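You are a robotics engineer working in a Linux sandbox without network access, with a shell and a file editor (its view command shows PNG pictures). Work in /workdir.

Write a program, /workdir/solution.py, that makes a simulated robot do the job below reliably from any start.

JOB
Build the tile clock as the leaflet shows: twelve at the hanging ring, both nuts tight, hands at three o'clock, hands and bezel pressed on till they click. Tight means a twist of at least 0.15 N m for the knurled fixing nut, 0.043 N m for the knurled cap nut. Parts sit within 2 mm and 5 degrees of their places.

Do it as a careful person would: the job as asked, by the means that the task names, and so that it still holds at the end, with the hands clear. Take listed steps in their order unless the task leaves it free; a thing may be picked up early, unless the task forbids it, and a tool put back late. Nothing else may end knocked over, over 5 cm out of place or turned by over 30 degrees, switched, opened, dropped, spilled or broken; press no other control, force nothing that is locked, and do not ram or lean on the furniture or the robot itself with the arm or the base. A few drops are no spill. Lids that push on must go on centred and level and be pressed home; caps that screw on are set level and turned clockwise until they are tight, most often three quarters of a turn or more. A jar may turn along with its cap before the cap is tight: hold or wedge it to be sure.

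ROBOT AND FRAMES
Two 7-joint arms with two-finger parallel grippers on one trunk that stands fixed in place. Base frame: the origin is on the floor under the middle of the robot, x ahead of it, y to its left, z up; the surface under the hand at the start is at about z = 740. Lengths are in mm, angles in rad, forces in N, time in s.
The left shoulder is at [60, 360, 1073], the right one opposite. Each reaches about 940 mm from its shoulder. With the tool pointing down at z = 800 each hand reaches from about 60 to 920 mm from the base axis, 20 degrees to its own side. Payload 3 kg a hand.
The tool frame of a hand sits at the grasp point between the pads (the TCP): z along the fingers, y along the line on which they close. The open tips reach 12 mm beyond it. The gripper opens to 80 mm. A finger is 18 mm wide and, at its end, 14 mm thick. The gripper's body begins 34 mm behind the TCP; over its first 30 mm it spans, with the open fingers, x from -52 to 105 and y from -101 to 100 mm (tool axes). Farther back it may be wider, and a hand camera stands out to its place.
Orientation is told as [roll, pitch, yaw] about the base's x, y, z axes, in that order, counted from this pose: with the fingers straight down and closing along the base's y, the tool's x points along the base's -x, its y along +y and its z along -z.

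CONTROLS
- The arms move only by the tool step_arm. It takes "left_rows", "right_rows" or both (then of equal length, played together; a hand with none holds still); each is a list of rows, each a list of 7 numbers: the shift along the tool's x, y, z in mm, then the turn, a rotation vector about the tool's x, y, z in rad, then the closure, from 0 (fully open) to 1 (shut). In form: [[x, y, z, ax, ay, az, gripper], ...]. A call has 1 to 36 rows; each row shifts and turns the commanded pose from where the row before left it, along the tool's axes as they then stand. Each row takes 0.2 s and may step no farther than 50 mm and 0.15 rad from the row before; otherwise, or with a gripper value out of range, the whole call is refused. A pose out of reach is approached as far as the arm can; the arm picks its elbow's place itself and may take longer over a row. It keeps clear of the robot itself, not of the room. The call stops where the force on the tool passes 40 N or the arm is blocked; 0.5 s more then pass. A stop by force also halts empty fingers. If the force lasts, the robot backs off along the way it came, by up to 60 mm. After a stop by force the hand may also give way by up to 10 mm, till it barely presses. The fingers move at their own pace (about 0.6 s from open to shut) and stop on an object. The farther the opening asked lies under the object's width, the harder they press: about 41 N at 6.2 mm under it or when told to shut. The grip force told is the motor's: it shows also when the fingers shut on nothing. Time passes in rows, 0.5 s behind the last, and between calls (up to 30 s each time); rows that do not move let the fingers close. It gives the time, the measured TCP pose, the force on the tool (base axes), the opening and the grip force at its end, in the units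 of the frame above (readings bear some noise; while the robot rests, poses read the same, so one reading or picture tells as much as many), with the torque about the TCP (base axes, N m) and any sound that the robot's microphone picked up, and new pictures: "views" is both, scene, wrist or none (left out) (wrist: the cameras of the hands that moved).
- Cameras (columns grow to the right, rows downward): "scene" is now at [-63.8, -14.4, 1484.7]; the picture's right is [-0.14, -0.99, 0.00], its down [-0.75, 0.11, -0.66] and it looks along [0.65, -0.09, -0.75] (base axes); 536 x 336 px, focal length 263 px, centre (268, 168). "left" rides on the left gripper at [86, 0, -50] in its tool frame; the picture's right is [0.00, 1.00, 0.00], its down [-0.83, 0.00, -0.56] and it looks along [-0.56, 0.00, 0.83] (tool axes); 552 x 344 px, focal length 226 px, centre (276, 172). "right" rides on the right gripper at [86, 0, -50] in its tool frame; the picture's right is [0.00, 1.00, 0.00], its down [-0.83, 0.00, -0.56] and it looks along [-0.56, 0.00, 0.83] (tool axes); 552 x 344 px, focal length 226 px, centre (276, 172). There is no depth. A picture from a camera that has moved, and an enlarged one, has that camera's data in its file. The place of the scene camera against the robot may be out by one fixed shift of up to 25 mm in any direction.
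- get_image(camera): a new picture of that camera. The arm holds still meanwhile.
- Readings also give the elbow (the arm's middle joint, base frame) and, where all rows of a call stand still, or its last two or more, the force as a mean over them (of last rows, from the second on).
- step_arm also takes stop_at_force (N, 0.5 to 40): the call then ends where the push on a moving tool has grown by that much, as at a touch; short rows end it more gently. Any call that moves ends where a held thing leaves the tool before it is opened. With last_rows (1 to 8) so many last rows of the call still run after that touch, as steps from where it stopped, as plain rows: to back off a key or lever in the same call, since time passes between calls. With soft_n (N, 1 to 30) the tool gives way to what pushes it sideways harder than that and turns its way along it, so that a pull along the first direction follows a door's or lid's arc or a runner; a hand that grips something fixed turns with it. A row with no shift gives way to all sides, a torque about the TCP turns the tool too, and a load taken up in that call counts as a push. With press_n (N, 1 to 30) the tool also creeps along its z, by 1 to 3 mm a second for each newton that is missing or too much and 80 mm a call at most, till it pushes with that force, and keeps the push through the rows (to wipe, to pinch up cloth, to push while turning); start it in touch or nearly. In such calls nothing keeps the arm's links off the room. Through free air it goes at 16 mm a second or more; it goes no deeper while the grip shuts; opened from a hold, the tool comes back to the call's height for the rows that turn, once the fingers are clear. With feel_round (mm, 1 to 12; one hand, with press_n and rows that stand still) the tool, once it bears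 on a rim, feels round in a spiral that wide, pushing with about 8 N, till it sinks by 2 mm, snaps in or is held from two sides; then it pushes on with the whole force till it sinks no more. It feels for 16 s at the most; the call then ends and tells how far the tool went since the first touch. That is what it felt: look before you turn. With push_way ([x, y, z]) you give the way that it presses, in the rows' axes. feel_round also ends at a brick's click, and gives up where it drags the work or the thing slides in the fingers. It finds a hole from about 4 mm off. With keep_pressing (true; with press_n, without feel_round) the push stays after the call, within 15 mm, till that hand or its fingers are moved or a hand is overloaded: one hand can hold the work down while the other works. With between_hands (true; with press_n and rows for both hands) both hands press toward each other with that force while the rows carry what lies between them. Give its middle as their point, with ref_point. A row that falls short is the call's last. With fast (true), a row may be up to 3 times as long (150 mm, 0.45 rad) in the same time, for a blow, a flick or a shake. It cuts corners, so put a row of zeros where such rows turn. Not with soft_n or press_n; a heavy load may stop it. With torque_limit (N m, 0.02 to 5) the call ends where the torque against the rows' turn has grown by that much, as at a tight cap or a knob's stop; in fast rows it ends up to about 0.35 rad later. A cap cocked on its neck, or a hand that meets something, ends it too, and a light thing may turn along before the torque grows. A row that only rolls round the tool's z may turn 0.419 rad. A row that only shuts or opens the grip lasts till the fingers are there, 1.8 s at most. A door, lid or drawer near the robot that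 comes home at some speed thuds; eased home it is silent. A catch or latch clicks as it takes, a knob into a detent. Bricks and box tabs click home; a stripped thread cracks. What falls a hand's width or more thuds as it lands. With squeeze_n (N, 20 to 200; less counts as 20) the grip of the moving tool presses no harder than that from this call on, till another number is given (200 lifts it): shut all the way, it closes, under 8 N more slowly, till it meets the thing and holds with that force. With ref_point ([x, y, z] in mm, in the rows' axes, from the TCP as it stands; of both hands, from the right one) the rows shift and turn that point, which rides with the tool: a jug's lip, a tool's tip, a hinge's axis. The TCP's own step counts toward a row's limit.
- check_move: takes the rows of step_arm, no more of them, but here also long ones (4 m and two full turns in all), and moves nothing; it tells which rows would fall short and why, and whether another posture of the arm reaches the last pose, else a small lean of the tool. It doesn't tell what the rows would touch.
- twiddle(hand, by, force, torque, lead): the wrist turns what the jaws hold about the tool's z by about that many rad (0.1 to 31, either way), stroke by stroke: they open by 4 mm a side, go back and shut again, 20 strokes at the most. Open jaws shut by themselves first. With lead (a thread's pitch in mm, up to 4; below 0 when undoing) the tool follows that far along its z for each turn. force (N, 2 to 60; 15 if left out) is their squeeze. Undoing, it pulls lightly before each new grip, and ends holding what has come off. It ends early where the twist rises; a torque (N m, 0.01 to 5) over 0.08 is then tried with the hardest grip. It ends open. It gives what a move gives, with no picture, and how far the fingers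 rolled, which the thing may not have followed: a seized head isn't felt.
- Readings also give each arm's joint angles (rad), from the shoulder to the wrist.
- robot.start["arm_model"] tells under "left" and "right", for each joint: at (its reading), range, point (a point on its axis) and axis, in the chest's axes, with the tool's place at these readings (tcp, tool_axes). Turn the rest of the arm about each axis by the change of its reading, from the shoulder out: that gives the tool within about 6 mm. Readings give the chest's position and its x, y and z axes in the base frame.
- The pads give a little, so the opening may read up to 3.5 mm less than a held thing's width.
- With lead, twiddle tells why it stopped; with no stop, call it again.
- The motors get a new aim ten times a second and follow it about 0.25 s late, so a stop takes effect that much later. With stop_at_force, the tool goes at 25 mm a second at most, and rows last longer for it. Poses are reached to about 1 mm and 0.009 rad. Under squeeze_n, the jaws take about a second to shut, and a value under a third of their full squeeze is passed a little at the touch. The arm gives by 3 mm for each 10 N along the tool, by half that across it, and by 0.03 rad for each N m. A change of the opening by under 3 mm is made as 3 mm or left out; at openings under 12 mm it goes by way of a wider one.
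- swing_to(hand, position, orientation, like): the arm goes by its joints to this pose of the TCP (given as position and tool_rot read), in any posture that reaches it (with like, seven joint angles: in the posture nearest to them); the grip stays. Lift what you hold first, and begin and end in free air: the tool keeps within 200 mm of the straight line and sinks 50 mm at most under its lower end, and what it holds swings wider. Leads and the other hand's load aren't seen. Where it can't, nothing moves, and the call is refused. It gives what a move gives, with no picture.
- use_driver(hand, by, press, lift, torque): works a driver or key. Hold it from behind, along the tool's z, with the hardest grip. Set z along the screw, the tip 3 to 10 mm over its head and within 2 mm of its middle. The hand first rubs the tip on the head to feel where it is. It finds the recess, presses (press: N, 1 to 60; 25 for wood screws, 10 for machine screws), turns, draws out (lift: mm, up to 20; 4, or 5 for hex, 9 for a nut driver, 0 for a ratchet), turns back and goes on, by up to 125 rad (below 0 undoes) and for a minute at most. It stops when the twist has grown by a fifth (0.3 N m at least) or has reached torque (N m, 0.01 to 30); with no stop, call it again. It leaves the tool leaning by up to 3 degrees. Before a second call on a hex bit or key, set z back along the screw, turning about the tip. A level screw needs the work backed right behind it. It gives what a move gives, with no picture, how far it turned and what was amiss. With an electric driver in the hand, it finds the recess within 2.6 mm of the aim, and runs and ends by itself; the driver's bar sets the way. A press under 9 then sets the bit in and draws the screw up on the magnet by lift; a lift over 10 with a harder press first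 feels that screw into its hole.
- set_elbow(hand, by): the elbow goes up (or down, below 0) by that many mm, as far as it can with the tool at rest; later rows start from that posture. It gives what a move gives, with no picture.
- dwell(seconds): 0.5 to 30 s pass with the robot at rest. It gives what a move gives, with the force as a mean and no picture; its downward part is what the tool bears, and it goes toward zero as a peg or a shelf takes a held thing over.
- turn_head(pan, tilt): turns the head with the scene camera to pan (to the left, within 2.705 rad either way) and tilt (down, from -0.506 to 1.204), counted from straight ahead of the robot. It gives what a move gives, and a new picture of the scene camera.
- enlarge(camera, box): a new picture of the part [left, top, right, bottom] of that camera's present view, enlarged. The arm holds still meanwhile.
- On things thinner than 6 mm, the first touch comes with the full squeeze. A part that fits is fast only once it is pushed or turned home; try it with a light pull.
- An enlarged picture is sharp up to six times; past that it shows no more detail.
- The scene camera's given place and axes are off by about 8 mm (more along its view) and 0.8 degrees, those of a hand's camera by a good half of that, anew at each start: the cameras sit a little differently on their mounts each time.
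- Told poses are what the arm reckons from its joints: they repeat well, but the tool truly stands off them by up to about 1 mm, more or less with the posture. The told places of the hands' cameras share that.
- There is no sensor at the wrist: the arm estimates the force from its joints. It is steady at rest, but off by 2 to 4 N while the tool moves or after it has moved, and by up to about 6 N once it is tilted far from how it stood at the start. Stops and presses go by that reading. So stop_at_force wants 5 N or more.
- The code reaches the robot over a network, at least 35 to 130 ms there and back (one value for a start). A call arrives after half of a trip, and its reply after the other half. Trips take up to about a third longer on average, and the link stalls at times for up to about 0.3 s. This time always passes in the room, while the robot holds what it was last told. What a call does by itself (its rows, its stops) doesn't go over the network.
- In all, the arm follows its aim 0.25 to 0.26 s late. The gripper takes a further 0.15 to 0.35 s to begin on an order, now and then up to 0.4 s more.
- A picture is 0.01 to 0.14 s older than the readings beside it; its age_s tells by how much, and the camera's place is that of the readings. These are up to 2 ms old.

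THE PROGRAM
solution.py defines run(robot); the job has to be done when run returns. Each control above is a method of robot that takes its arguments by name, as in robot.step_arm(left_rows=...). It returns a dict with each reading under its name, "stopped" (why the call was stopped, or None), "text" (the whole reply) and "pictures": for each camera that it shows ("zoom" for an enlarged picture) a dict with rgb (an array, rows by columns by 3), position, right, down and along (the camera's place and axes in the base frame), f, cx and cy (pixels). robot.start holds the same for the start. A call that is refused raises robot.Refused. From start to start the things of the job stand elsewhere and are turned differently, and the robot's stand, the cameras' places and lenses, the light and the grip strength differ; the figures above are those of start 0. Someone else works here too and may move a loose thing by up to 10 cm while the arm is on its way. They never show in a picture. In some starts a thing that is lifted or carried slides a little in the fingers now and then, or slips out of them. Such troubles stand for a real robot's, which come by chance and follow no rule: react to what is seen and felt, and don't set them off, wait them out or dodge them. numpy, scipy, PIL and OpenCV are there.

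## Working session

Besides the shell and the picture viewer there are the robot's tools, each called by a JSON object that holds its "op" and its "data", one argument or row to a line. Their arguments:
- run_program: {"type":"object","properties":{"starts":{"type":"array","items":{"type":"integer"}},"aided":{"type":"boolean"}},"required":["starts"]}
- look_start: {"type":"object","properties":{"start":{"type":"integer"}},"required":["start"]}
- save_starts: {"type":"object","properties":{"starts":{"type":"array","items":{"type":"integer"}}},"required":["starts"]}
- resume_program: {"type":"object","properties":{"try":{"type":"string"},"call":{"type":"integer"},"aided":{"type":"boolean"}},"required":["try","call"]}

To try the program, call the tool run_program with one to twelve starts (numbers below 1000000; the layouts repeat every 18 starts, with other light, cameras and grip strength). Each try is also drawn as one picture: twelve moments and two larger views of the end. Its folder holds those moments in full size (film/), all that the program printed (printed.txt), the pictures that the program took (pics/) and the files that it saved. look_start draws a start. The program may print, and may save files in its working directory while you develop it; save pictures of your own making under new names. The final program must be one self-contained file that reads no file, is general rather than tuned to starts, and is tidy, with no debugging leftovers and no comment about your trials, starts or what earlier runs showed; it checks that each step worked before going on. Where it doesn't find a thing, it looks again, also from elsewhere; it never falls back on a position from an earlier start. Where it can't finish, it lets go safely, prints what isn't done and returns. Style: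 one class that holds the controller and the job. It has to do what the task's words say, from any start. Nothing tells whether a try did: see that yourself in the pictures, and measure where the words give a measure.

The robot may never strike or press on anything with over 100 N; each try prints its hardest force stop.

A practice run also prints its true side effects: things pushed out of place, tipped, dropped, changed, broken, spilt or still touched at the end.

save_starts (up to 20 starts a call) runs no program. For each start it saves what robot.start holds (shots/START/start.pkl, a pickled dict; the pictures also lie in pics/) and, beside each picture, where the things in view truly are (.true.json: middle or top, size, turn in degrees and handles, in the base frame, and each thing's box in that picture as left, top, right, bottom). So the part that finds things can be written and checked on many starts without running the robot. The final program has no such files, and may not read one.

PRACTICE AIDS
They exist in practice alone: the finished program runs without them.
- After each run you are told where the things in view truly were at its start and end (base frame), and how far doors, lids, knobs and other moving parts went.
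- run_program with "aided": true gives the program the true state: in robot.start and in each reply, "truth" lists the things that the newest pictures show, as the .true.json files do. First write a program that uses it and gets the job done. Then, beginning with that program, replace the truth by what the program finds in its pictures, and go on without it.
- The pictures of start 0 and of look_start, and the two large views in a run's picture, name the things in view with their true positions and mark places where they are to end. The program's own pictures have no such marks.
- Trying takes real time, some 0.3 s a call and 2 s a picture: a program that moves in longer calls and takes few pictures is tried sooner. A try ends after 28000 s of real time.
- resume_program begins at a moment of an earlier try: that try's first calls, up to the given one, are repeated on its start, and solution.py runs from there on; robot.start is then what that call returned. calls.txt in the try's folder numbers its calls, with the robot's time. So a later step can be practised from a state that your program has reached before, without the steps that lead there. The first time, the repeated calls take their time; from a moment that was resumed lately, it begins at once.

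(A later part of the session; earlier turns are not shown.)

```bash
cd /workdir && sed -n 480,900p clock.py
```

```text
        start, obstacles, body = self.tool(), self.obstacles([self.load]), THINGS[self.load].body
        droop = 25 if self.load == "bezel" else 0
        load = carry(self.held, np.vstack([body, body * [1, 1, 0] - [0, 0, droop]]))
        floor = self.table + 11 + start[2, 3] - carry(start, load)[:, 2].min()

        def lowest(pose):
            z = self.table + 160
            while z > floor and self.clearance(at_height(pose, z - 2), self.opening(), obstacles, load) > 6:
                z -= 2
            return z

        way = [start] + self.between(start, at_height(goal, start[2, 3]), 20)
        self.go(*map(at_height, way, maximum_filter([lowest(pose) for pose in way], 3)), step=25)

    def jaws(self, opening, squeeze=200):
        self.closure[self.hand] = float(np.clip(1 - opening / 80, 0, 1))
        self.stay(2, squeeze_n=squeeze)

    def park(self):
        if apart(self.tool(), PARKED[self.hand]) > 20:
            self.rise()
            self.travel(PARKED[self.hand])

    def use(self, hand):
        """Makes a hand the working one and takes the other out of its way."""
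        self.hand = OTHER[hand]
        self.park()
        self.hand = hand

    def nearer_hand(self, pose):
        return min(HANDS, key=lambda hand: apart(frame(*self.shoulder(hand)), pose))

    # ---------------------------------------------------------------- the cameras

    def look(self, points=None, margin=0.0):
        """A picture from the working hand's camera, enlarged round the points where some are given."""
        tool = self.tool()
        if points is None:
            picture = self.act("get_image", camera=self.hand)["pictures"][self.hand]
        else:
            lens = self.lens[self.hand]
            size = np.array(lens["rgb"].shape[1::-1], float)
            points = np.vstack([points + shift for shift in grid((-margin, margin), (-margin, margin), (0,))])
            uv = np.clip(self.project({**lens, "eye": tool @ self.mount[self.hand]}, points), 0, size)
            half = size / 2 * np.clip(np.max(np.ptp(uv, axis=0) / size), 1 / 6, 0.99)
            middle = np.clip((uv.min(0) + uv.max(0)) / 2, half, size - half)
            box = np.r_[middle - half, middle + half].tolist()
            picture = self.act("enlarge", camera=self.hand, box=box)["pictures"]["zoom"]
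        axes = np.array([picture["right"], picture["down"], picture["along"]], float).T
        tool[:3, :3] = Rotation.from_matrix(axes @ CAMERA_MOUNT[:3, :3].T).as_matrix()
        view = {**picture, "tool": tool, "eye": tool @ self.mount[self.hand]}
        half = self.opening() / 2
        tip = grid((-10.5, 10.5), (half - 1.5, half + 16), (-12, 12.5))
        root = np.vstack([tip[tip[:, 2] < 0], grid((-14, 14), (half + 12, half + 62), (-36,))])
        return self.covered(view, [carry(tool, solid * [1, side, 1]) for solid in (tip, root) for side in (1, -1)])

    def look_at(self, name, pose, margin):
        return self.look(carry(pose, THINGS[name].edges[:, :3]), margin)

    def covered(self, view, solids):
        """The view with the pixels blanked that some convex solids hide."""
        mask = np.zeros(view["rgb"].shape[:2], np.uint8)
        for corners in solids:
            cv2.fillConvexPoly(mask, cv2.convexHull(np.rint(self.project(view, corners)).astype(np.int32)), 1)
        pixels = view["pixels"] if "pixels" in view else gaussian_filter(view["rgb"].astype(float), (0.9, 0.9, 0))
        return {**view, "pixels": np.where(mask[..., None], np.nan, pixels)}

    @staticmethod
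    def project(view, points):
        seen = carry(inv(view["eye"]), points)
        return seen[..., :2] / np.maximum(seen[..., 2:], 1.0) * view["f"] + [view["cx"] - 0.5, view["cy"] - 0.5]

    @staticmethod
    def sample(view, colour, uv):
        """Layers of weighted colour at some pixels; with a single layer, edges count by their sign."""
        layers = np.moveaxis(view["pixels"] @ colour.T, 2, 0)
        return np.array([map_coordinates(layer, [uv[..., 1], uv[..., 0]], order=1, cval=np.nan) for layer in layers])

    def search(self, view, shape, pose, half):
        """Scores and poses, best first, at which a shape shows within half of a level pose."""
        edges, grain = shape.edges, shape.grain
        size = int(norm(edges[:, :2], axis=1).max() / grain) + 2
        xs, ys = (np.arange(-n, n + 1) * grain for n in np.ceil(np.broadcast_to(half, 2) / grain) + size)
        plane = np.dstack([*np.meshgrid(xs, ys), np.full((len(ys), len(xs)), np.median(edges[:, 2]))])
        plan = self.sample(view, shape.colour, self.project(view, carry(pose, plane)))
        dy, dx = np.nan_to_num(np.gradient(plan, axis=(1, 2)))
        power = min(len(plan), 2)
        field = np.sum((-dx - 1j * dy) ** power, 0) / np.sum(dx * dx + dy * dy + 16, 0) ** (power / 2)
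        field = cv2.GaussianBlur(np.dstack([field.real, field.imag]).astype(np.float32), (0, 0), 0.8)
        scores = []
        for yaw in shape.yaws:
            turned = moved(frame(yaw=yaw), edges)
            normals = (turned[:, 3] + 1j * turned[:, 4]) ** power / len(edges)
            columns, rows = np.rint(turned[:, :2] / grain).astype(int).T + size
            pattern = np.zeros((2 * size + 1, 2 * size + 1, 2), np.float32)
            np.add.at(pattern, (rows, columns), np.c_[normals.real, normals.imag])
            scores.append(cv2.matchTemplate(field, pattern, cv2.TM_CCORR))
        best, which = np.max(scores, 0), np.argmax(scores, 0)
        peaks = zip(*np.nonzero((best == maximum_filter(best, size)) & (best > 0.2)))
        return [(best[r, c], pose @ frame(xs[c + size], ys[r + size], 0, shape.yaws[which[r, c]]))
                for r, c in sorted(peaks, key=lambda peak: -best[peak])]

    def match(self, view, shape, pose, span):
        """Where the picture changes most steeply across each edge, within span mm of its expected place.

        A wall that faces the camera is taken at its foot.
        """
        edges = shape.edges.copy()
        eye = carry(inv(pose), view["eye"][:3, 3])
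        edges[:, 2] -= edges[:, 9] * (np.sum((eye - edges[:, :3]) * edges[:, 3:6], 1) > 0)
        placed = moved(pose, edges)
        uv = self.project(view, placed[:, :3])
        along, outward = (self.project(view, placed[:, :3] + 0.1 * way) - uv for way in (placed[:, 6:9], placed[:, 3:6]))
        across = along[:, ::-1] * [1, -1] / np.maximum(norm(along, axis=1, keepdims=True), 1e-9)
        across *= np.sign(np.sum(outward * across, 1, keepdims=True))
        scale = view["f"] / np.maximum(carry(inv(view["eye"]), placed[:, :3])[:, 2], 1.0)
        reach = np.clip(span * np.median(scale), 2.5, 60)
        steps = np.arange(-reach - 1, reach + 1.25, 0.5)
        profile = self.sample(view, shape.colour, uv[:, None] + steps[:, None] * across[:, None])
        fall = profile[..., :-2] - profile[..., 2:]
        fall = fall[0] if len(fall) == 1 else norm(fall, axis=0)
        shown = ~np.isnan(fall).any(1)
        fall = np.nan_to_num(fall)
        peak = np.clip(fall.argmax(1), 1, fall.shape[1] - 2)
        before, top, after = (fall[np.arange(len(fall)), peak + k] for k in (-1, 0, 1))
        offset = steps[peak + 1] + 0.25 * (before - after) / np.minimum(before - 2 * top + after, -1e-6)
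        found = shown & (top > 3) & (top >= before) & (top >= after)
        return SimpleNamespace(points=edges[found, :3], uv=(uv + offset[:, None] * across)[found],
                               across=across[found], scale=scale[found], shown=shown.sum())

    def misses(self, view, pose, matched):
        """How far, in mm, a posed thing's edges lie from where they were matched."""
        return np.sum((self.project(view, carry(pose, matched.points)) - matched.uv) * matched.across, 1) / matched.scale

    @staticmethod
    def softened(misses, scale):
        return np.sign(misses) * np.sqrt(np.log1p((misses / scale) ** 2))

    def fit(self, views, shape, pose, slack, spans=(3, 1.5, 0.7)):
        """Fits a shape's edges to pictures; slack is the play sideways, in height, in tilt and in turn.

        Gives the share of the edges in sight that agree, in the worst of the pictures, and the pose.
        """
        slack = np.array(slack, float)[[0, 0, 1, 2, 2, 3]]
        change = np.zeros(6)
        for span in spans:
            pairs = [(view, self.match(view, shape, pose @ twist(change * slack), span)) for view in views]

            def misses(x):
                return np.concatenate([self.misses(view, pose @ twist(x * slack), matched) for view, matched in pairs])

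            weight = 4 / np.sqrt(16 + len(misses(change)))
            change = least_squares(lambda x: np.r_[weight * self.softened(misses(x), 0.05 + span / 8), x],
                                   change, max_nfev=15).x
        pose = pose @ twist(change * slack)
        return min(np.sum(np.abs(self.misses(view, pose, matched)) < 0.25 + 0.7 / matched.scale)
                   / max(matched.shown, len(shape.edges) / 4) for view, matched in pairs), pose

    def spot(self, view, name, guess, half, astray=False):
        """The best fit of a thing within half of a guess; one that has gone astray may lie higher, lower or aslant."""
        shape = THINGS[name]
        starts = [guess] + [pose for _, pose in self.search(view, shape, level(guess), half)[:2]]
        slack = (*((10, 10, 0.1) if astray else (4, 0.5, 0.005)), 0.001 if shape.round else 0.1)
        spans = (10, 5, 2.5, 1.2, 0.7) if astray and name == "bezel" else (3, 1.5, 0.7)
        return surest(self.fit([view], shape, start, slack, spans) for start in starts)

    def identify(self, view, kind, pose):
        """The name of the thing at a pose, or None: a tile goes by its numeral, a nut by its colour."""
        if kind in ("tile", *NUMERALS):
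            face = self.sample(view, GREY, self.project(view, carry(pose, FACE_POINTS)))[0]
            if np.isnan(face).any() or face.std() < 3:
                return None
            likeness = {numeral: -np.corrcoef(face, THINGS[numeral].ink)[0, 1] for numeral in NUMERALS}
            numeral = max(likeness, key=likeness.get)
            return numeral if likeness[numeral] > 0.7 else None
        if kind in POINTERS:
            return max(POINTERS, key=lambda name: self.fit([view], THINGS[name], pose, (1, 1, 0.01, 0.02), (1.5, 0.7))[0])
        if hasattr(THINGS[kind], "tint"):
            expected = THINGS[kind].tint
            red, _, blue = self.sample(view, COLOUR, self.project(view, carry(pose, expected.points)))
            shades = ((red - blue) / (red + blue + 1))[red < 245]
            if len(shades) > 30 and not expected.least < np.median(shades) < expected.most:
                return None
        return kind

    # ---------------------------------------------------------------- finding things

    def landmark(self):
        """The round thing that tells where the middle of the case is."""
        return "disc" if "disc" in self.fitted else "case"

    def dial(self, view, case):
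        """The case's edges as they show in a view, with the parts fitted so far."""
        sight = carry(inv(case), view["eye"][:3, 3]) - RIM[:, :3]
        behind_tiles = (np.sum(sight * RIM[:, 3:6], 1) < -1.1 * sight[:, 2]) & bool(self.fitted)
        under_bezel = "disc" in self.fitted and apart(self.everything().get("bezel", case), case) < 100
        edges = [RING] if under_bezel else [RING, RIM[~behind_tiles]]
        for hour, numeral in enumerate(NUMERALS):
            if numeral in self.fitted:
                edges.append(moved(self.fitted[numeral], THINGS[numeral].marks[::3]))
            else:
                beside = [NUMERALS[(hour + step) % 12] in self.fitted for step in (1, -1)]
                hidden = beside[0] & (POCKET[:, 4] > 0.9) | beside[1] & (POCKET[:, 4] < -0.9)
                edges.append(moved(frame(yaw=-hour * HOUR), POCKET[~hidden]))
        return thing(np.vstack(edges), BRASS, turns(12))

    def fit_case(self, view, guess, spans=(2.5, 1.2, 0.7)):
        if self.mount[self.hand] is CAMERA_MOUNT:
            share, pose = self.sweep_dial(view, guess)
        else:
            share, pose = self.fit([view], self.dial(view, guess), guess, (5, 0.5, 0.001, 0.05), spans)
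        return share, level(pose)

    def sweep_dial(self, view, guess):
        """Fits the dial freely, for a camera whose place is not yet known well enough to trust distances."""
        dial = thing(self.dial(view, guess).edges, BRASS, (-0.03, -0.015, 0, 0.015, 0.03), grain=1.5)
        starts = [found for rise in range(-20, 21, 4) for found in self.search(view, dial, frame(z=rise) @ guess, 30)[:1]]
        return self.fit([view], dial, surest(starts or [(0, guess)])[1], (5, 5, 0.02, 0.03), (4, 2, 1))

    def spot_case(self, view, guess):
        """The best fit of the case near a guess of its middle; the hanging ring tells its turn."""
        middle = level(self.spot(view, self.landmark(), guess, 20)[1])
        poses = [pose for _, pose in self.search(view, thing(RING, BRASS, turns(360), grain=1.5), middle, 0)]
        if self.fitted or not poses:
            poses.append(frame(*middle[:3, 3], heading(self.places.get("case", middle))))
        return surest(self.fit_case(view, pose @ frame(yaw=turn), (4, 2, 1)) for pose in poses for turn in (0, -0.05, 0.05))

    def recognise(self, kind, guess, astray):
        """Takes a closer look at a likely spot; gives the name of the thing there, or None, and its pose."""
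        view = self.look_at(kind, guess, 30 if kind == "case" else 15)
        share, pose = self.spot_case(view, guess) if kind == "case" else self.spot(view, kind, guess, 10, astray)
        sure = share > (0.68 if kind == "bezel" else 0.55 if astray else 0.5)
        return self.identify(view, kind, pose) if sure else None, pose

    def scan(self, wanted, astray=False, near=None):
        """Seeks things in one picture, a wide one or one enlarged round a place; gives those that are still wanted."""
        view, wanted = self.look() if near is None else self.look(near[None, :3, 3], 160), list(wanted)
        middle = frame(*(view["tool"] if near is None else near)[:2, 3], self.table)
        half = 1.25 * (view["tool"][2, 3] - self.table) if near is None else 110
        kinds = {name: "tile" if name in NUMERALS else name for name in wanted}
        for kind in dict.fromkeys(kinds.values()):
            shape = THINGS[self.landmark() if kind == "case" else kind]
            if hasattr(shape, "zone"):
                for score, pose in self.search(view, shape, at_height(shape.zone[0], self.table), shape.zone[1])[:1]:
                    if score > 0.75:
                        self.places[kind] = pose
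                        wanted.remove(kind)
                continue
            floors = [DIAL_HEIGHT] if kind == "case" else [0, 15, 30, 45] if astray else [0]
            guesses = [(score - (0 if near is None else apart(guess, near) / 600), guess) for floor in floors
                       for score, guess in self.search(view, shape, frame(z=floor) @ middle, half)]
            alike = NUMERALS if kind == "tile" else ON_BOARD if kind in ON_BOARD else ()
            known = [pose for name, pose in self.everything().items() if name in alike and name not in wanted]
            chances = 4 if astray else 2
            for _, guess in sorted(guesses, key=lambda found: -found[0]):
                if not chances or kind not in [kinds[name] for name in wanted]:
                    break
                if all(self.off_sight(view, guess[:3, 3], pose[:3, 3]) > 8 for pose in known):
                    name, pose = self.recognise(kind, guess, astray)
                    known.append(guess)
                    if name in wanted:
                        self.note(name, pose)
                        wanted.remove(name)
                    else:
                        chances -= 1
        return wanted

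    @staticmethod
    def off_sight(view, target, point):
        """How far a point lies from the line of sight to a target."""
        sight = target - view["eye"][:3, 3]
        return norm(np.cross(point - target, sight)) / norm(sight)

    def find(self, wanted, astray=False):
        """Seeks things from one station after another; gives those that were not found."""
        for hand, x, y in STATIONS:
            if wanted:
                self.use(hand)
                self.travel(upright(x, y, self.table + OVERVIEW))
                wanted = self.scan(wanted, astray)
        return wanted

    def viewpoint(self, middle, turn, lean, back, above):
        """A tool pose with the camera on a thing, drawn back to where the arm reaches it and has room."""
        yaw = self.bearing(self.hand, middle) + turn * SIDE[self.hand]
        pose = upright(0, 0, 0, yaw, lean)
        pose[:3, 3] = middle[:3, 3] + carry(frame(yaw=yaw), (-back, 0, above)) - carry(pose, CAMERA_MOUNT[:3, 3])
        homeward = frame(*carry(frame(yaw=self.bearing(self.hand, middle)), (-10, 0, 3)))
        obstacles = self.obstacles()
        for _ in range(40):
            if self.reach(self.hand, pose) < 10 or self.clearance(pose, 80, obstacles) < 15:
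                pose = homeward @ pose
        return pose

    def pinpoint(self, name, least=0.5):
        """Measures a stray part from two sides, as one picture tells little of its height; tells whether they agree."""
        if name not in STEPS or name == "bezel":
            return True
        part, pose, views = THINGS[name], self.places[name], []
        self.use(self.nearer_hand(pose))
        for turn in np.array([0.7, -0.7]) + (0, -0.9, 0.7)[self.attempt % 3]:
            self.travel(self.viewpoint(pose, turn, 0, 85, 140))
            views.append(self.look_at(name, pose, 20))
        pose = self.spot(views[0], name, pose, 15, astray=True)[1]
        sight = views[0]["eye"][:3, 3] - pose[:3, 3]
        leans = [level(pose) @ twist([0, 0, 0, *lean, 0]) for lean in ((0.4, 0), (-0.4, 0), (0, 0.4), (0, -0.4))]
        starts = [frame(*sight * rise / sight[2]) @ start for start in (pose, *leans) for rise in range(-12, 13, 4)]
        share, pose = surest(self.fit(views, part, start, (3, 3, 0.15, 0.001 if part.round else 0.1)) for start in starts)
        if share > least:
            self.note(name, pose)
        return share > least

    def look_round(self, name, place, closely):
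        """Seeks a thing from three sides of a place, beginning with another side each time; tells whether it is found."""
        self.use(self.nearer_hand(place))
        self.jaws(80)
        for turn, above in np.roll(((0, 260), (-1.5, 220), (1.2, 220)), 1 - self.attempt, axis=0):
            self.travel(self.viewpoint(place, turn, 0, 0.5 * above, above))
            if not self.scan([name], name in STEPS, place if closely else None) and self.pinpoint(name):
                return True
        return False

    def seek(self, name):
        """Finds a thing afresh: round where it was last seen, then from all stations.

        A part may hang aslant on the spindle. One that has fallen by the case may lean on it or hide behind it,
        so the case is drawn away from there.
        """
        known = {name: self.places[name]} if name in self.places else {}
        if known:
            last = at_height(known[name], self.table)
            if name in ON_BOARD and apart(last, self.places["case"]) < 10 and self.pinpoint(name, 0.7):
                return
            if name in STEPS and self.look_round(name, last, True):
                return
            self.places.update(known)
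            if name in STEPS and self.draw_case_from(name) and self.look_round(name, last, True):
                return
            if self.look_round(name, last, False):
                return
        if self.find([name], name in STEPS) or not self.pinpoint(name):
            self.places.update(known)
            raise RuntimeError(f"the {name} is nowhere to be seen")

    def calibrate(self):
        """Finds how the working hand's camera sits on its mount, and the table's height, from views of the dial."""
        case, pairs = at_height(self.places["case"], self.table + DIAL_HEIGHT), []
        self.jaws(80)
        for station in CALIBRATION:
            self.travel(self.viewpoint(case, *station))
            view = self.look_at("case", case, 5)
            share, pose = self.sweep_dial(view, case)
            if share > 0.6:
                pairs.append((view, self.match(view, self.dial(view, pose), pose, 1)))
        if len(pairs) < 4:
            raise RuntimeError("too few views of the dial")

        def misses(x):
            off = [self.misses({**view, "eye": view["tool"] @ CAMERA_MOUNT @ twist(x[:6])}, case @ twist(x[6:12]), matched)
                   - x[12] / matched.scale for view, matched in pairs]
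            return np.r_[0.3 * self.softened(np.concatenate(off), 0.3), x[:3] / 8, x[3:6] / 0.01, x[8] / 5, x[9:11] / 0.003]

        x = least_squares(misses, np.zeros(13), x_scale="jac").x
        self.mount[self.hand] = CAMERA_MOUNT @ twist(x[:6])
        self.places["case"] = level(case @ twist(x[6:12]))
        self.heights[self.hand] = self.places["case"][2, 3] - DIAL_HEIGHT

    def track_case(self):
        """Measures the case afresh from where the hand is; gives the picture."""
        case = self.places["case"]
        view = self.look_at("case", case, 10)
        if self.load:
            body = THINGS[self.load].body
            solids = BEZEL_PIECES if self.load == "bezel" else [np.vstack([body + [0, 0, 2], body - [0, 0, 12]])]
            view = self.covered(view, carry(view["tool"] @ self.held, solids))
        share, pose = self.fit_case(view, at_height(case, self.table + DIAL_HEIGHT))
        if share < 0.5:
            share, pose = self.spot_case(view, at_height(case, self.table + DIAL_HEIGHT))
        if share < 0.5:
            raise RuntimeError("the case is not where it was")
        self.places["case"] = pose
        return view

    # ---------------------------------------------------------------- handling parts

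    def plan(self, name, source, target):
        """The easiest way to take a part from one pose to another: strain, hand, grip and the pose it ends in."""
        part, options = THINGS[name], []
        mates = ["case"] if name in NUMERALS else ["case", *self.fitted]  # at its seat it is meant to come close to these
        around, beside = (self.obstacles([name, *mates] if apart(pose, self.seat(name)) < 6 else [name], above=pose[2, 3] + 2)
                          for pose in (source, target))
        for hand in HANDS:
            picks = [self.strain(hand, resting(name, source) @ grip, part.width + 10, around) for grip in part.grips]
            puts = [self.strain(hand, target @ grip, part.width + 7, beside) for grip in part.grips]
            pairs = [(np.argmin(picks), np.argmin(puts))] if part.round else [(k, k) for k in range(len(picks))]
            options += [SimpleNamespace(strain=picks[a] + puts[b] + 6 * (a > 1 and not part.round), hand=hand, grip=part.grips[a],
                                        end=target @ part.grips[b] @ inv(part.grips[a])) for a, b in pairs]
        return min(options, key=lambda option: option.strain)

    def seat(self, name):
        return self.places["case"] @ THINGS[name].seat

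    def riders(self, name):
        """The things that move when one is pushed over the table."""
        if name == "board":
            return [part for part in ON_BOARD if part in self.places
                    and apart(self.places[part], self.places[name] @ THINGS[part].rest) < 5]
        return list(self.fitted) if name == "case" else []

    def room(self, name, above=0.0):
        """A function that tells how far a thing at some pose would lie from all the others that reach above a height."""
        others = cKDTree(self.obstacles([name, *self.riders(name)], above)[:, :2])
        return lambda pose: others.query(carry(pose, THINGS[name].body)[:, :2])[0].min()

    def slide_goal(self, name, strain, farthest):
        """The near spot of least strain to which a thing can be pushed in a straight line, or None."""
        start = level(self.places[name])
        room = self.room(name, start[2, 3] + 4 if name in STEPS else 0)
        least, options = min(room(start) - 0.5, 10), []
        for yaw in turns(16):
            for length in np.arange(10, farthest + 1, 10):
```

```bash
cd /workdir && sed -n 900,1354p clock.py
```

```text
            for length in np.arange(10, farthest + 1, 10):
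                spot = frame(length * np.cos(yaw), length * np.sin(yaw)) @ start
                if room(spot) < least:
                    break
                options.append((strain(spot) + length / 40, spot))
        cost, spot = min(options, key=lambda option: option[0], default=(np.inf, None))
        return spot if cost < np.inf else None

    def slide(self, name, spot):
        """Drags a thing over the table: the case by its spindle, a flat thing under the shut fingertips."""
        if spot is None:
            raise RuntimeError(f"there is nowhere to push the {name}")
        start, riders, flat = level(self.places[name]), self.riders(name), name != "case"
        around, opening = self.obstacles([name, *riders]), 0 if flat else 24
        near = self.obstacles([name]) if flat else around
        options = []
        for hand, (rank, handle), yaw, lean in product(HANDS, enumerate(THINGS[name].handles), turns(16), (0, 0.15, 0.3)):
            touch = frame(*handle) @ upright(0, 0, 0, yaw, lean) @ frame(-9 * (lean > 0 and flat), 0, -FINGERTIP)
            options.append((self.strain(hand, start @ touch, opening, near) + lean + (rank > 0)
                            + self.strain(hand, spot @ touch, opening, around), hand, touch))
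        strain, hand, touch = min(options, key=lambda option: option[0])
        if strain == np.inf:
            raise RuntimeError(f"no hand gets at the {name}")
        self.use(hand)
        self.jaws(opening)
        self.travel(at_height(start @ touch, self.table + HOVER))
        pose = self.glance(name)[1]
        short = self.lower(frame(z=-6 * flat) @ level(pose) @ touch)
        if short > 9 or flat and short < 1.5:
            raise RuntimeError(f"the fingers do not meet the {name} where they should")
        self.jaws(0)
        shift = frame(*(spot[:2, 3] - pose[:2, 3]))
        self.places.update({other: shift @ self.places[other] for other in [name, *riders] if other in self.places})
        self.go(self.tool(), self.tool(), shift @ self.tool(), step=6, **({"press_n": 12} if flat else {}))
        self.jaws(opening)
        self.rise()
        self.glance(name)

    def glance(self, name):
        """Checks from where the hand is that a thing lies where it was last seen; gives the picture and its pose."""
        if name == "case":
            return self.track_case(), self.places[name]
        view = self.look_at(name, self.places[name], 15)
        share, pose = self.spot(view, name, self.places[name], 15)
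        if share < 0.5 or self.identify(view, name, pose) != name:
            raise RuntimeError(f"the {name} is not where it was")
        self.note(name, pose)
        return view, pose

    def note(self, name, pose):
        if name == "board":
            parts = self.riders(name) if name in self.places else ON_BOARD
            self.places.update({part: pose @ THINGS[part].rest for part in parts})
        self.places[name] = at_height(pose, max(pose[2, 3], self.table - 1))

    def spare_reach(self, case):
        """How much reach is left at the farthest of the work that remains on a case at some pose."""
        spare = [self.reach(self.nearer_hand(self.places["board"]), case @ upright(0, 0, 25))]
        spare += [max(self.reach(hand, case @ THINGS[name].seat @ THINGS[name].grips[0]) for hand in HANDS)
                  for name in NUMERALS if name not in self.fitted]
        return min(spare)

    def draw_case_near(self):
        if self.spare_reach(self.places["case"]) < 3:
            self.slide("case", self.slide_goal("case", lambda spot: 0 if self.spare_reach(spot) > 15 else np.inf, 200))

    def draw_case_from(self, name):
        """Draws the case away from a part that lies by its edge, if there is room; tells whether it did."""
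        case, place = self.places["case"], self.places[name]
        if not 50 < apart(place, case) < 170:
            return False

        def strain(spot):
            gain = (spot - case)[:2, 3] @ (case - place)[:2, 3] / apart(place, case)
            return max(50 - gain, 0) / 8 if gain > 15 and self.spare_reach(spot) > 5 else np.inf

        del self.places[name]
        try:
            spot = self.slide_goal("case", strain, 90)
            if spot is not None:
                self.slide("case", spot)
        finally:
            self.places[name] = at_height(level(place), self.table)
        return spot is not None

    def free_spots(self, name):
        room = self.room(name)
        spots = [frame(x, y, self.table) for x in range(340, 700, 60) for y in range(-360, 200, 60)]
        return [spot @ frame(yaw=yaw) for spot in spots if room(spot) > 40 and apart(spot, self.places["case"]) > 110
                for yaw in (turns(1) if THINGS[name].round else turns(8))]

    def bring(self, name):
        """Gets a part to where one hand can both take and fit it: by pushing it or by setting it down elsewhere."""
        pose, seat, case = self.places[name], self.seat(name), self.places["case"]
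        if name in self.riders("board"):
            rest = THINGS[name].rest
            self.slide("board", self.slide_goal("board", lambda spot: self.plan(name, spot @ rest, seat).strain, 40))
        elif self.plan(name, pose, pose).strain == np.inf:
            on_dial = apart(pose, case) < 95
            if not on_dial and (tilt(pose) > 0.1 or name not in NUMERALS) and self.draw_case_from(name):
                self.seek(name)
                return
            spot = self.slide_goal(name, lambda spot: np.inf if on_dial and apart(spot, case) > 72 else min(
                self.plan(name, spot, seat).strain, self.plan(name, spot, spot).strain + 3), 160)
            if spot is None and on_dial and name in NUMERALS:  # hemmed in, it can still go toward its pocket
                spot = frame(*seat[:3, 3], heading(pose))
            self.slide(name, spot)
        else:
            plans = [(self.plan(name, pose, spot), self.plan(name, spot, seat)) for spot in self.free_spots(name)]
            first, second = min(plans, key=lambda pair: pair[0].strain + pair[1].strain)
            if first.strain + second.strain == np.inf:
                raise RuntimeError(f"there is nowhere to set the {name} down")
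            self.use(first.hand)
            self.pick(name, first.grip)
            self.set_down(first.end)

    def set_down(self, pose):
        goal = pose @ inv(self.held)
        self.convey(goal)
        self.lower(frame(z=-2) @ goal)
        self.release()
        self.rise()

    def holds(self, name):
        return abs(self.opening() - THINGS[name].width + 1) < 3

    def pick(self, name, grip):
        part, pose = THINGS[name], self.places[name]
        self.jaws(part.width + 10)
        self.travel(at_height(resting(name, pose) @ grip, self.table + HOVER))
        high, pose = self.glance(name)
        if self.lower(frame(z=part.rise) @ resting(name, pose) @ grip) > 3:
            raise RuntimeError(f"something is in the way over the {name}")
        low = self.look_at(name, pose, 4)
        turn = 0.001 if part.round else 0.03
        share, pose = surest([self.fit([high, low], part, pose, (2, 0.4, 0.005, turn), (1.5, 0.7)),
                              self.fit([high, low], part, pose, (4, 4, 0.03, turn))], 0.1)
        if share < 0.4:
            raise RuntimeError(f"the {name} is not where it was")
        self.places[name] = pose = resting(name, pose)
        shallower = len(self.balked) % 2 * min(2, part.top + FINGERTIP - grip[2, 3] - 2.5)
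        goal = self.off_table(frame(z=shallower) @ pose @ grip)
        short = self.lower(goal)
        if short < (5.5 if name == "bezel" else 3):
            self.settle(frame(z=short * (short > 1.5)) @ goal)
            self.jaws(0)
        if not self.holds(name):
            self.balked.append(goal)
            raise RuntimeError(f"the fingers do not get hold of the {name}")
        self.load, self.held = name, inv(self.tool()) @ pose
        self.held[1, 3] = inv(grip)[1, 3]
        if name == "bezel":  # the jaws square its wall up
            self.held = inv(frame(z=self.tool()[2, 3] - (pose @ grip)[2, 3]) @ grip)
        self.go(frame(z=part.rise) @ self.tool(), step=8)

    def check_load(self, hanging=True):
        """Measures how the part sits in the fingers: it may have slid down and, where it hangs free, show any shift."""
        part = THINGS[self.load]
        if not self.holds(self.load):
            raise RuntimeError(f"the {self.load} is out of the fingers")
        if self.load == "bezel":
            return
        view = self.look_at(self.load, frame(z=-2) @ self.tool() @ self.held, 8)
        pose, turn = view["tool"] @ self.held, 0.001 if part.round else 0.03
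        fits = [surest((self.fit([view], part, frame(z=-drop) @ pose, (0.4, 3, 0.01, turn), (2, 1, 0.6))
                        for drop in (0, 3, 6)), 0.06)]
        if hanging:
            yaws = (0, -0.1, 0.1) if self.load in POINTERS else (0,)
            fits.append(surest(self.fit([view], part, pose @ frame(z=-drop, yaw=yaw), (2, 3, 0.1, turn), (4, 2, 1, 0.6))
                               for drop, yaw in product((0, 4), yaws)))
        if max(share for share, _ in fits) < 0.4 and self.load not in POINTERS:
            fits.append(self.spot(view, self.load, pose, 10, astray=True))
        share, pose = surest(fits, 0.15)
        if share > 0.4:
            self.held = inv(view["tool"]) @ pose

    def fit_on_seat(self, view, name, seat):
        """The lowest good fit of a part on or over its seat; a clock hand goes by its blade, which may be turned."""
        part = THINGS[name]
        shape, yaws, margin = part, [0], 0
        if name in NUMERALS:
            shape, margin = thing(np.vstack([TILE_FACE, part.marks]), GREY, part.yaws), 0.27
        elif name in POINTERS:
            shape, yaws, margin = thing(part.edges[part.edges[:, 0] > 12], COLOUR, part.yaws), np.linspace(-0.7, 0.7, 21), 0.1
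        slack, spans = ((0.4, 2, 0.01), (2, 1, 0.6)) if name in ON_BOARD else ((2, 1, 0.02), (4, 2, 1, 0.6))
        fits = [surest(self.fit([view], shape, seat @ frame(z=lift, yaw=yaw), (*slack, 0.001 if part.round else 0.05), spans)
                       for yaw in yaws) for lift in np.arange(0, part.entry + 1, 3)]
        return surest([(share * (name in POINTERS or self.identify(view, name, pose) == name), pose)
                       for share, pose in fits], margin)

    def release(self):
        self.jaws(THINGS[self.load].width + 7)
        self.places[self.load] = self.tool() @ self.held
        self.load = None

    def offer(self, seat):
        """Lowers the held part toward a seat in the case until it bears there or on its catch."""
        part = THINGS[self.load]

        def gap():
            return (self.tool() @ self.held)[2, 3] - (self.places["case"] @ seat)[2, 3]

        for attempt in range(3):
            self.convey(self.places["case"] @ seat @ inv(self.held))
            self.track_case()
            self.check_load()
            above = self.places["case"] @ frame(z=part.entry + 1.5) @ seat @ inv(self.held)
            if self.lower(above) < 6 or self.lower(above, 10) < 6:
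                self.settle(above, self.held[:3, 3])
                self.sink(gap() + 2)
            if gap() > part.drop:
                self.check_load(hanging=False)
            if part.drop < gap() < part.entry + 3:
                self.stay(4, press_n=8, feel_round=2 + attempt)
                if gap() > part.drop:
                    self.sink(gap() + 2)
            if gap() < part.drop:
                return
        raise RuntimeError(f"the {self.load} does not go in")

    def measure(self, name, least):
        """Looks for a part on its seat or above it; tells whether the least share of its edges show, and notes its pose."""
        part, margin = THINGS[name], 6
        self.rise()
        if name in POINTERS:
            self.jaws(80)
            least, margin = 0.55, 15
        self.track_case()
        seat = self.seat(name)
        view = self.look(np.vstack([carry(frame(z=lift) @ seat, part.edges[:, :3]) for lift in (0, part.entry)]), margin)
        share, pose = self.fit_on_seat(view, name, seat)
        if share > least:
            self.places[name] = pose
        return share > least

    def askew(self, name):
        """How far a part was last seen turned from its seat."""
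        return 0 if THINGS[name].round else heading(inv(self.seat(name)) @ self.places[name])

    def sits(self, name, height):
        """Whether a part was last seen true to its seat, and no higher above it than given; a loose hand may be turned."""
        off = inv(self.seat(name)) @ self.places[name]
        return (apart(off, frame()) < 1.8 and -3 < off[2, 3] < height + 1.8 and tilt(off) < (0.018 if name == "bezel" else 0.04)
                and (abs(self.askew(name)) < 0.08 or name in POINTERS and not self.snapped))

    def confirm(self, name, height):
        if not (self.measure(name, 0.4) and self.sits(name, height)):
            raise RuntimeError(f"the {name} does not sit right")

    def screw(self, name):
        """Runs a nut down the whole of its thread, then turns it on with a firm grip until the fingers slip on it."""
        part, thread, seat = THINGS[name], THINGS[name].thread, self.seat(name)
        lead, start = thread.pitch / (2 * np.pi), min(self.places[name][2, 3] - seat[2, 3], part.catch)

        def take_up(height):
            yaw = self.bearing(self.hand, seat) - SIDE[self.hand] * np.pi / 4 + 1.2
            goal = upright(*seat[:2, 3], seat[2, 3] + max(height, 0) + part.grips[0][2, 3], yaw)
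            if self.tool()[2, 3] > goal[2, 3] + 20:
                self.travel(at_height(goal, self.table + HOVER))
                self.lower(goal)
            self.go(goal, step=10)
            self.settle(goal)

        self.jaws(part.width + 10)
        rolled = 0.0
        for _ in range(8):
            take_up(start - lead * rolled)
            reply = self.act("twiddle", hand=self.hand, by=7.4, lead=thread.pitch, force=thread.squeeze, torque=thread.torque)
            self.closure[self.hand] = 1 - self.opening() / 80
            rolled += reply["fingers rolled"]
            if reply["stopped"] and rolled > part.catch / lead - 2:
                break
        for _ in range(3):
            take_up(0)
            self.jaws(0, thread.last_squeeze)
            gripped = self.holds(name)
            self.play([[0, 0, 0, 0, 0, 0.14]] * 18)
            self.jaws(part.width + 10)
        if not gripped or rolled < part.catch / lead - 2 and start > part.catch - 1:
            raise RuntimeError(f"the {name} has not run down its thread")

    def touches(self, name):
        """Where and how wide the fingertips bear on a part to push it straight down: on both sides of the spindle."""
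        top = frame(*carry(self.seat(name), (0, 0, THINGS[name].top + FINGERTIP)))
        if name != "bezel":
            return {self.hand: top @ upright(0, 0, 0, heading(self.seat(name) @ self.grip_for(name)))}, 8.5
        around = self.obstacles([name, "case", *self.fitted])
        pairs = [{hand: top @ frame(yaw=yaw) @ upright(0, 95 * SIDE[hand], 0, -SIDE[hand] * np.pi / 2) for hand in HANDS}
                 for yaw in np.linspace(-0.5, 0.5, 11)]
        return min(pairs, key=lambda pair: sum(self.strain(hand, pair[hand], 0, around) for hand in HANDS)), 0

    def grip_for(self, name):
        return min(THINGS[name].grips, key=lambda grip: abs(self.wrist_turn(self.hand, self.seat(name) @ grip)))

    def press(self, name):
        """Pushes a part down harder and harder until it snaps home."""
        touches, opening = self.touches(name)
        for self.hand in sorted(touches, key=lambda hand: hand != self.hand):
            touch = touches[self.hand]
            clear = frame(z=THINGS[name].entry + 2) @ touch
            self.jaws(opening)
            self.travel(at_height(touch, self.table + HOVER))
            self.lower(clear)
            self.settle(clear)
            self.lower(touch)
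        for force in (12, 18, 24, 30):
            if not self.snapped:
                self.act("step_arm", press_n=force, **{hand + "_rows": [[0] * 6 + [self.closure[hand]]] * 6 for hand in touches})
        self.rise()
        self.use(self.hand)
        if not self.snapped:
            raise RuntimeError(f"the {name} has not snapped home")

    def fetch(self, name):
        """Takes a part to its seat and lets it go there."""
        self.draw_case_near()
        for _ in range(3):
            plan = self.plan(name, self.places[name], self.seat(name))
            if plan.strain < np.inf:
                break
            self.bring(name)
        else:
            raise RuntimeError(f"no hand can both take and fit the {name}")
        seat = inv(self.places["case"]) @ plan.end
        self.use(plan.hand)
        self.pick(name, plan.grip)
        self.offer(seat)
        self.release()

    def true_up(self, name):
        """Shifts a ring that lies a little off its seat across, between jaws that close on where its wall belongs."""
        part = THINGS[name]
        dx, dy = (inv(self.places["case"]) @ self.places[name])[:2, 3]
        touches = [frame(yaw=np.arctan2(dy, dx) + side) @ upright(95, 0, FINGERTIP + 11.5, yaw)
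                   for side in turns(2) for yaw in (-np.pi / 2, np.pi / 2)]
        around, opening = self.obstacles([name, "case", *self.fitted]), part.width + 20
        hand, touch = min(product(HANDS, touches),
                          key=lambda option: self.strain(option[0], self.seat(name) @ option[1], opening, around))
        self.use(hand)
        self.jaws(opening)
        self.travel(at_height(self.seat(name) @ touch, self.table + HOVER))
        self.track_case()
        if self.lower(self.seat(name) @ touch) > 3:
            raise RuntimeError(f"something is in the way over the {name}")
        self.settle(self.seat(name) @ touch)
        self.jaws(part.width + 0.7)
        self.jaws(opening)

    def aim(self, name):
        """Turns a clock hand that lies loose on the spindle to its hour, by the hub; once pressed home it is fast."""
        part = THINGS[name]
        for tolerance in (0.02, 0.025, 0.03, 0.035):
            if abs(self.askew(name)) < tolerance:
                return
            goal = self.seat(name) @ frame(z=part.catch + 0.8) @ self.grip_for(name)
            start = goal @ frame(yaw=-self.askew(name))
            self.jaws(part.width + 10)
            self.travel(at_height(start, self.table + HOVER))
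            self.lower(start)
            self.settle(start)
            self.jaws(0, 20)
            self.go(self.tool() @ inv(start) @ goal)
            self.jaws(part.width + 10)
            self.confirm(name, part.catch)
        raise RuntimeError(f"the {name} does not point at its hour")

    def install(self, name):
        part = THINGS[name]
        if not self.snapped and not self.sits(name, part.catch):
            if name == "bezel" and apart(self.places[name], self.seat(name)) < 6:
                self.true_up(name)
            else:
                self.fetch(name)
            self.confirm(name, part.catch)
        if hasattr(part, "thread"):
            self.screw(name)
        elif part.catch and not self.snapped:
            if name in POINTERS:
                self.aim(name)
            self.press(name)
        if part.catch:
            self.confirm(name, 0)
        self.fitted[name] = inv(self.places["case"]) @ self.places.pop(name)

    # ---------------------------------------------------------------- the job

    def let_go(self):
        """Frees the working hand, setting down what it still holds, and lifts both hands."""
        if self.stay(4):
            self.stay(4)
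        if self.load and self.opening() > 3:
            spot = min(self.free_spots(self.load), key=lambda spot: apart(spot, self.tool()))
            self.set_down(frame(*spot[:3, 3], heading(self.tool() @ self.held)))
        elif self.load:
            source, pose = self.places[self.load], self.tool() @ self.held
            back = (source - pose)[:2, 3] * min(30 / (apart(source, pose) + 1), 1)  # it fell before the arm stopped
            self.places[self.load], self.load = frame(*back) @ pose, None
        self.jaws(min(self.opening() + 7, 80))
        for self.hand in (OTHER[self.hand], self.hand):
            self.rise()

    def recover(self, name):
        """After a mishap: finds the case and the part afresh."""
        self.let_go()
        if name in ON_BOARD:
            self.seek("board")
        self.seek("case")
        if name in self.places and apart(self.places[name], self.seat(name)) < 20:
            self.travel(self.viewpoint(self.seat(name), 0, 0, 90, 130))
            if self.measure(name, 0.5 if name in ON_BOARD else 0.68):
                return
        self.seek(name)

    def survey(self):
        if "case" in self.find(["case", "leaflet"]):
            raise RuntimeError("the case is nowhere to be seen")
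        for hand in HANDS[::-1]:
            self.use(hand)
            self.calibrate()
        self.find(["leaflet", "wall", "board", "bezel", *NUMERALS])
        self.surveyed = True

    def complete(self, name):
        """Tries a step until it is done or the attempts are used up; tells whether it is done."""
        self.snapped, self.balked = False, []
        for self.attempt in range(ATTEMPTS):
            try:
                if not self.surveyed:
                    self.survey()
                if self.attempt or name not in self.places:
                    self.recover(name)
                self.install(name)
                return True
            except Exception as trouble:
                print(f"{name}: {trouble}")
        return False

    def withdraw(self):
        for step in (self.let_go, self.park, lambda: self.use(self.hand)):
            try:
                step()
            except Exception as trouble:
                print(f"withdrawing: {trouble}")

    def build(self):
        for name in STEPS:
            if name not in self.fitted and not self.complete(name):
                break
        self.withdraw()
        undone = [name for name in STEPS if name not in self.fitted]
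        print("Not done: " + ", ".join(undone) if undone else "The clock is built.")


def run(robot):
    ClockBuilder(robot).build()
```

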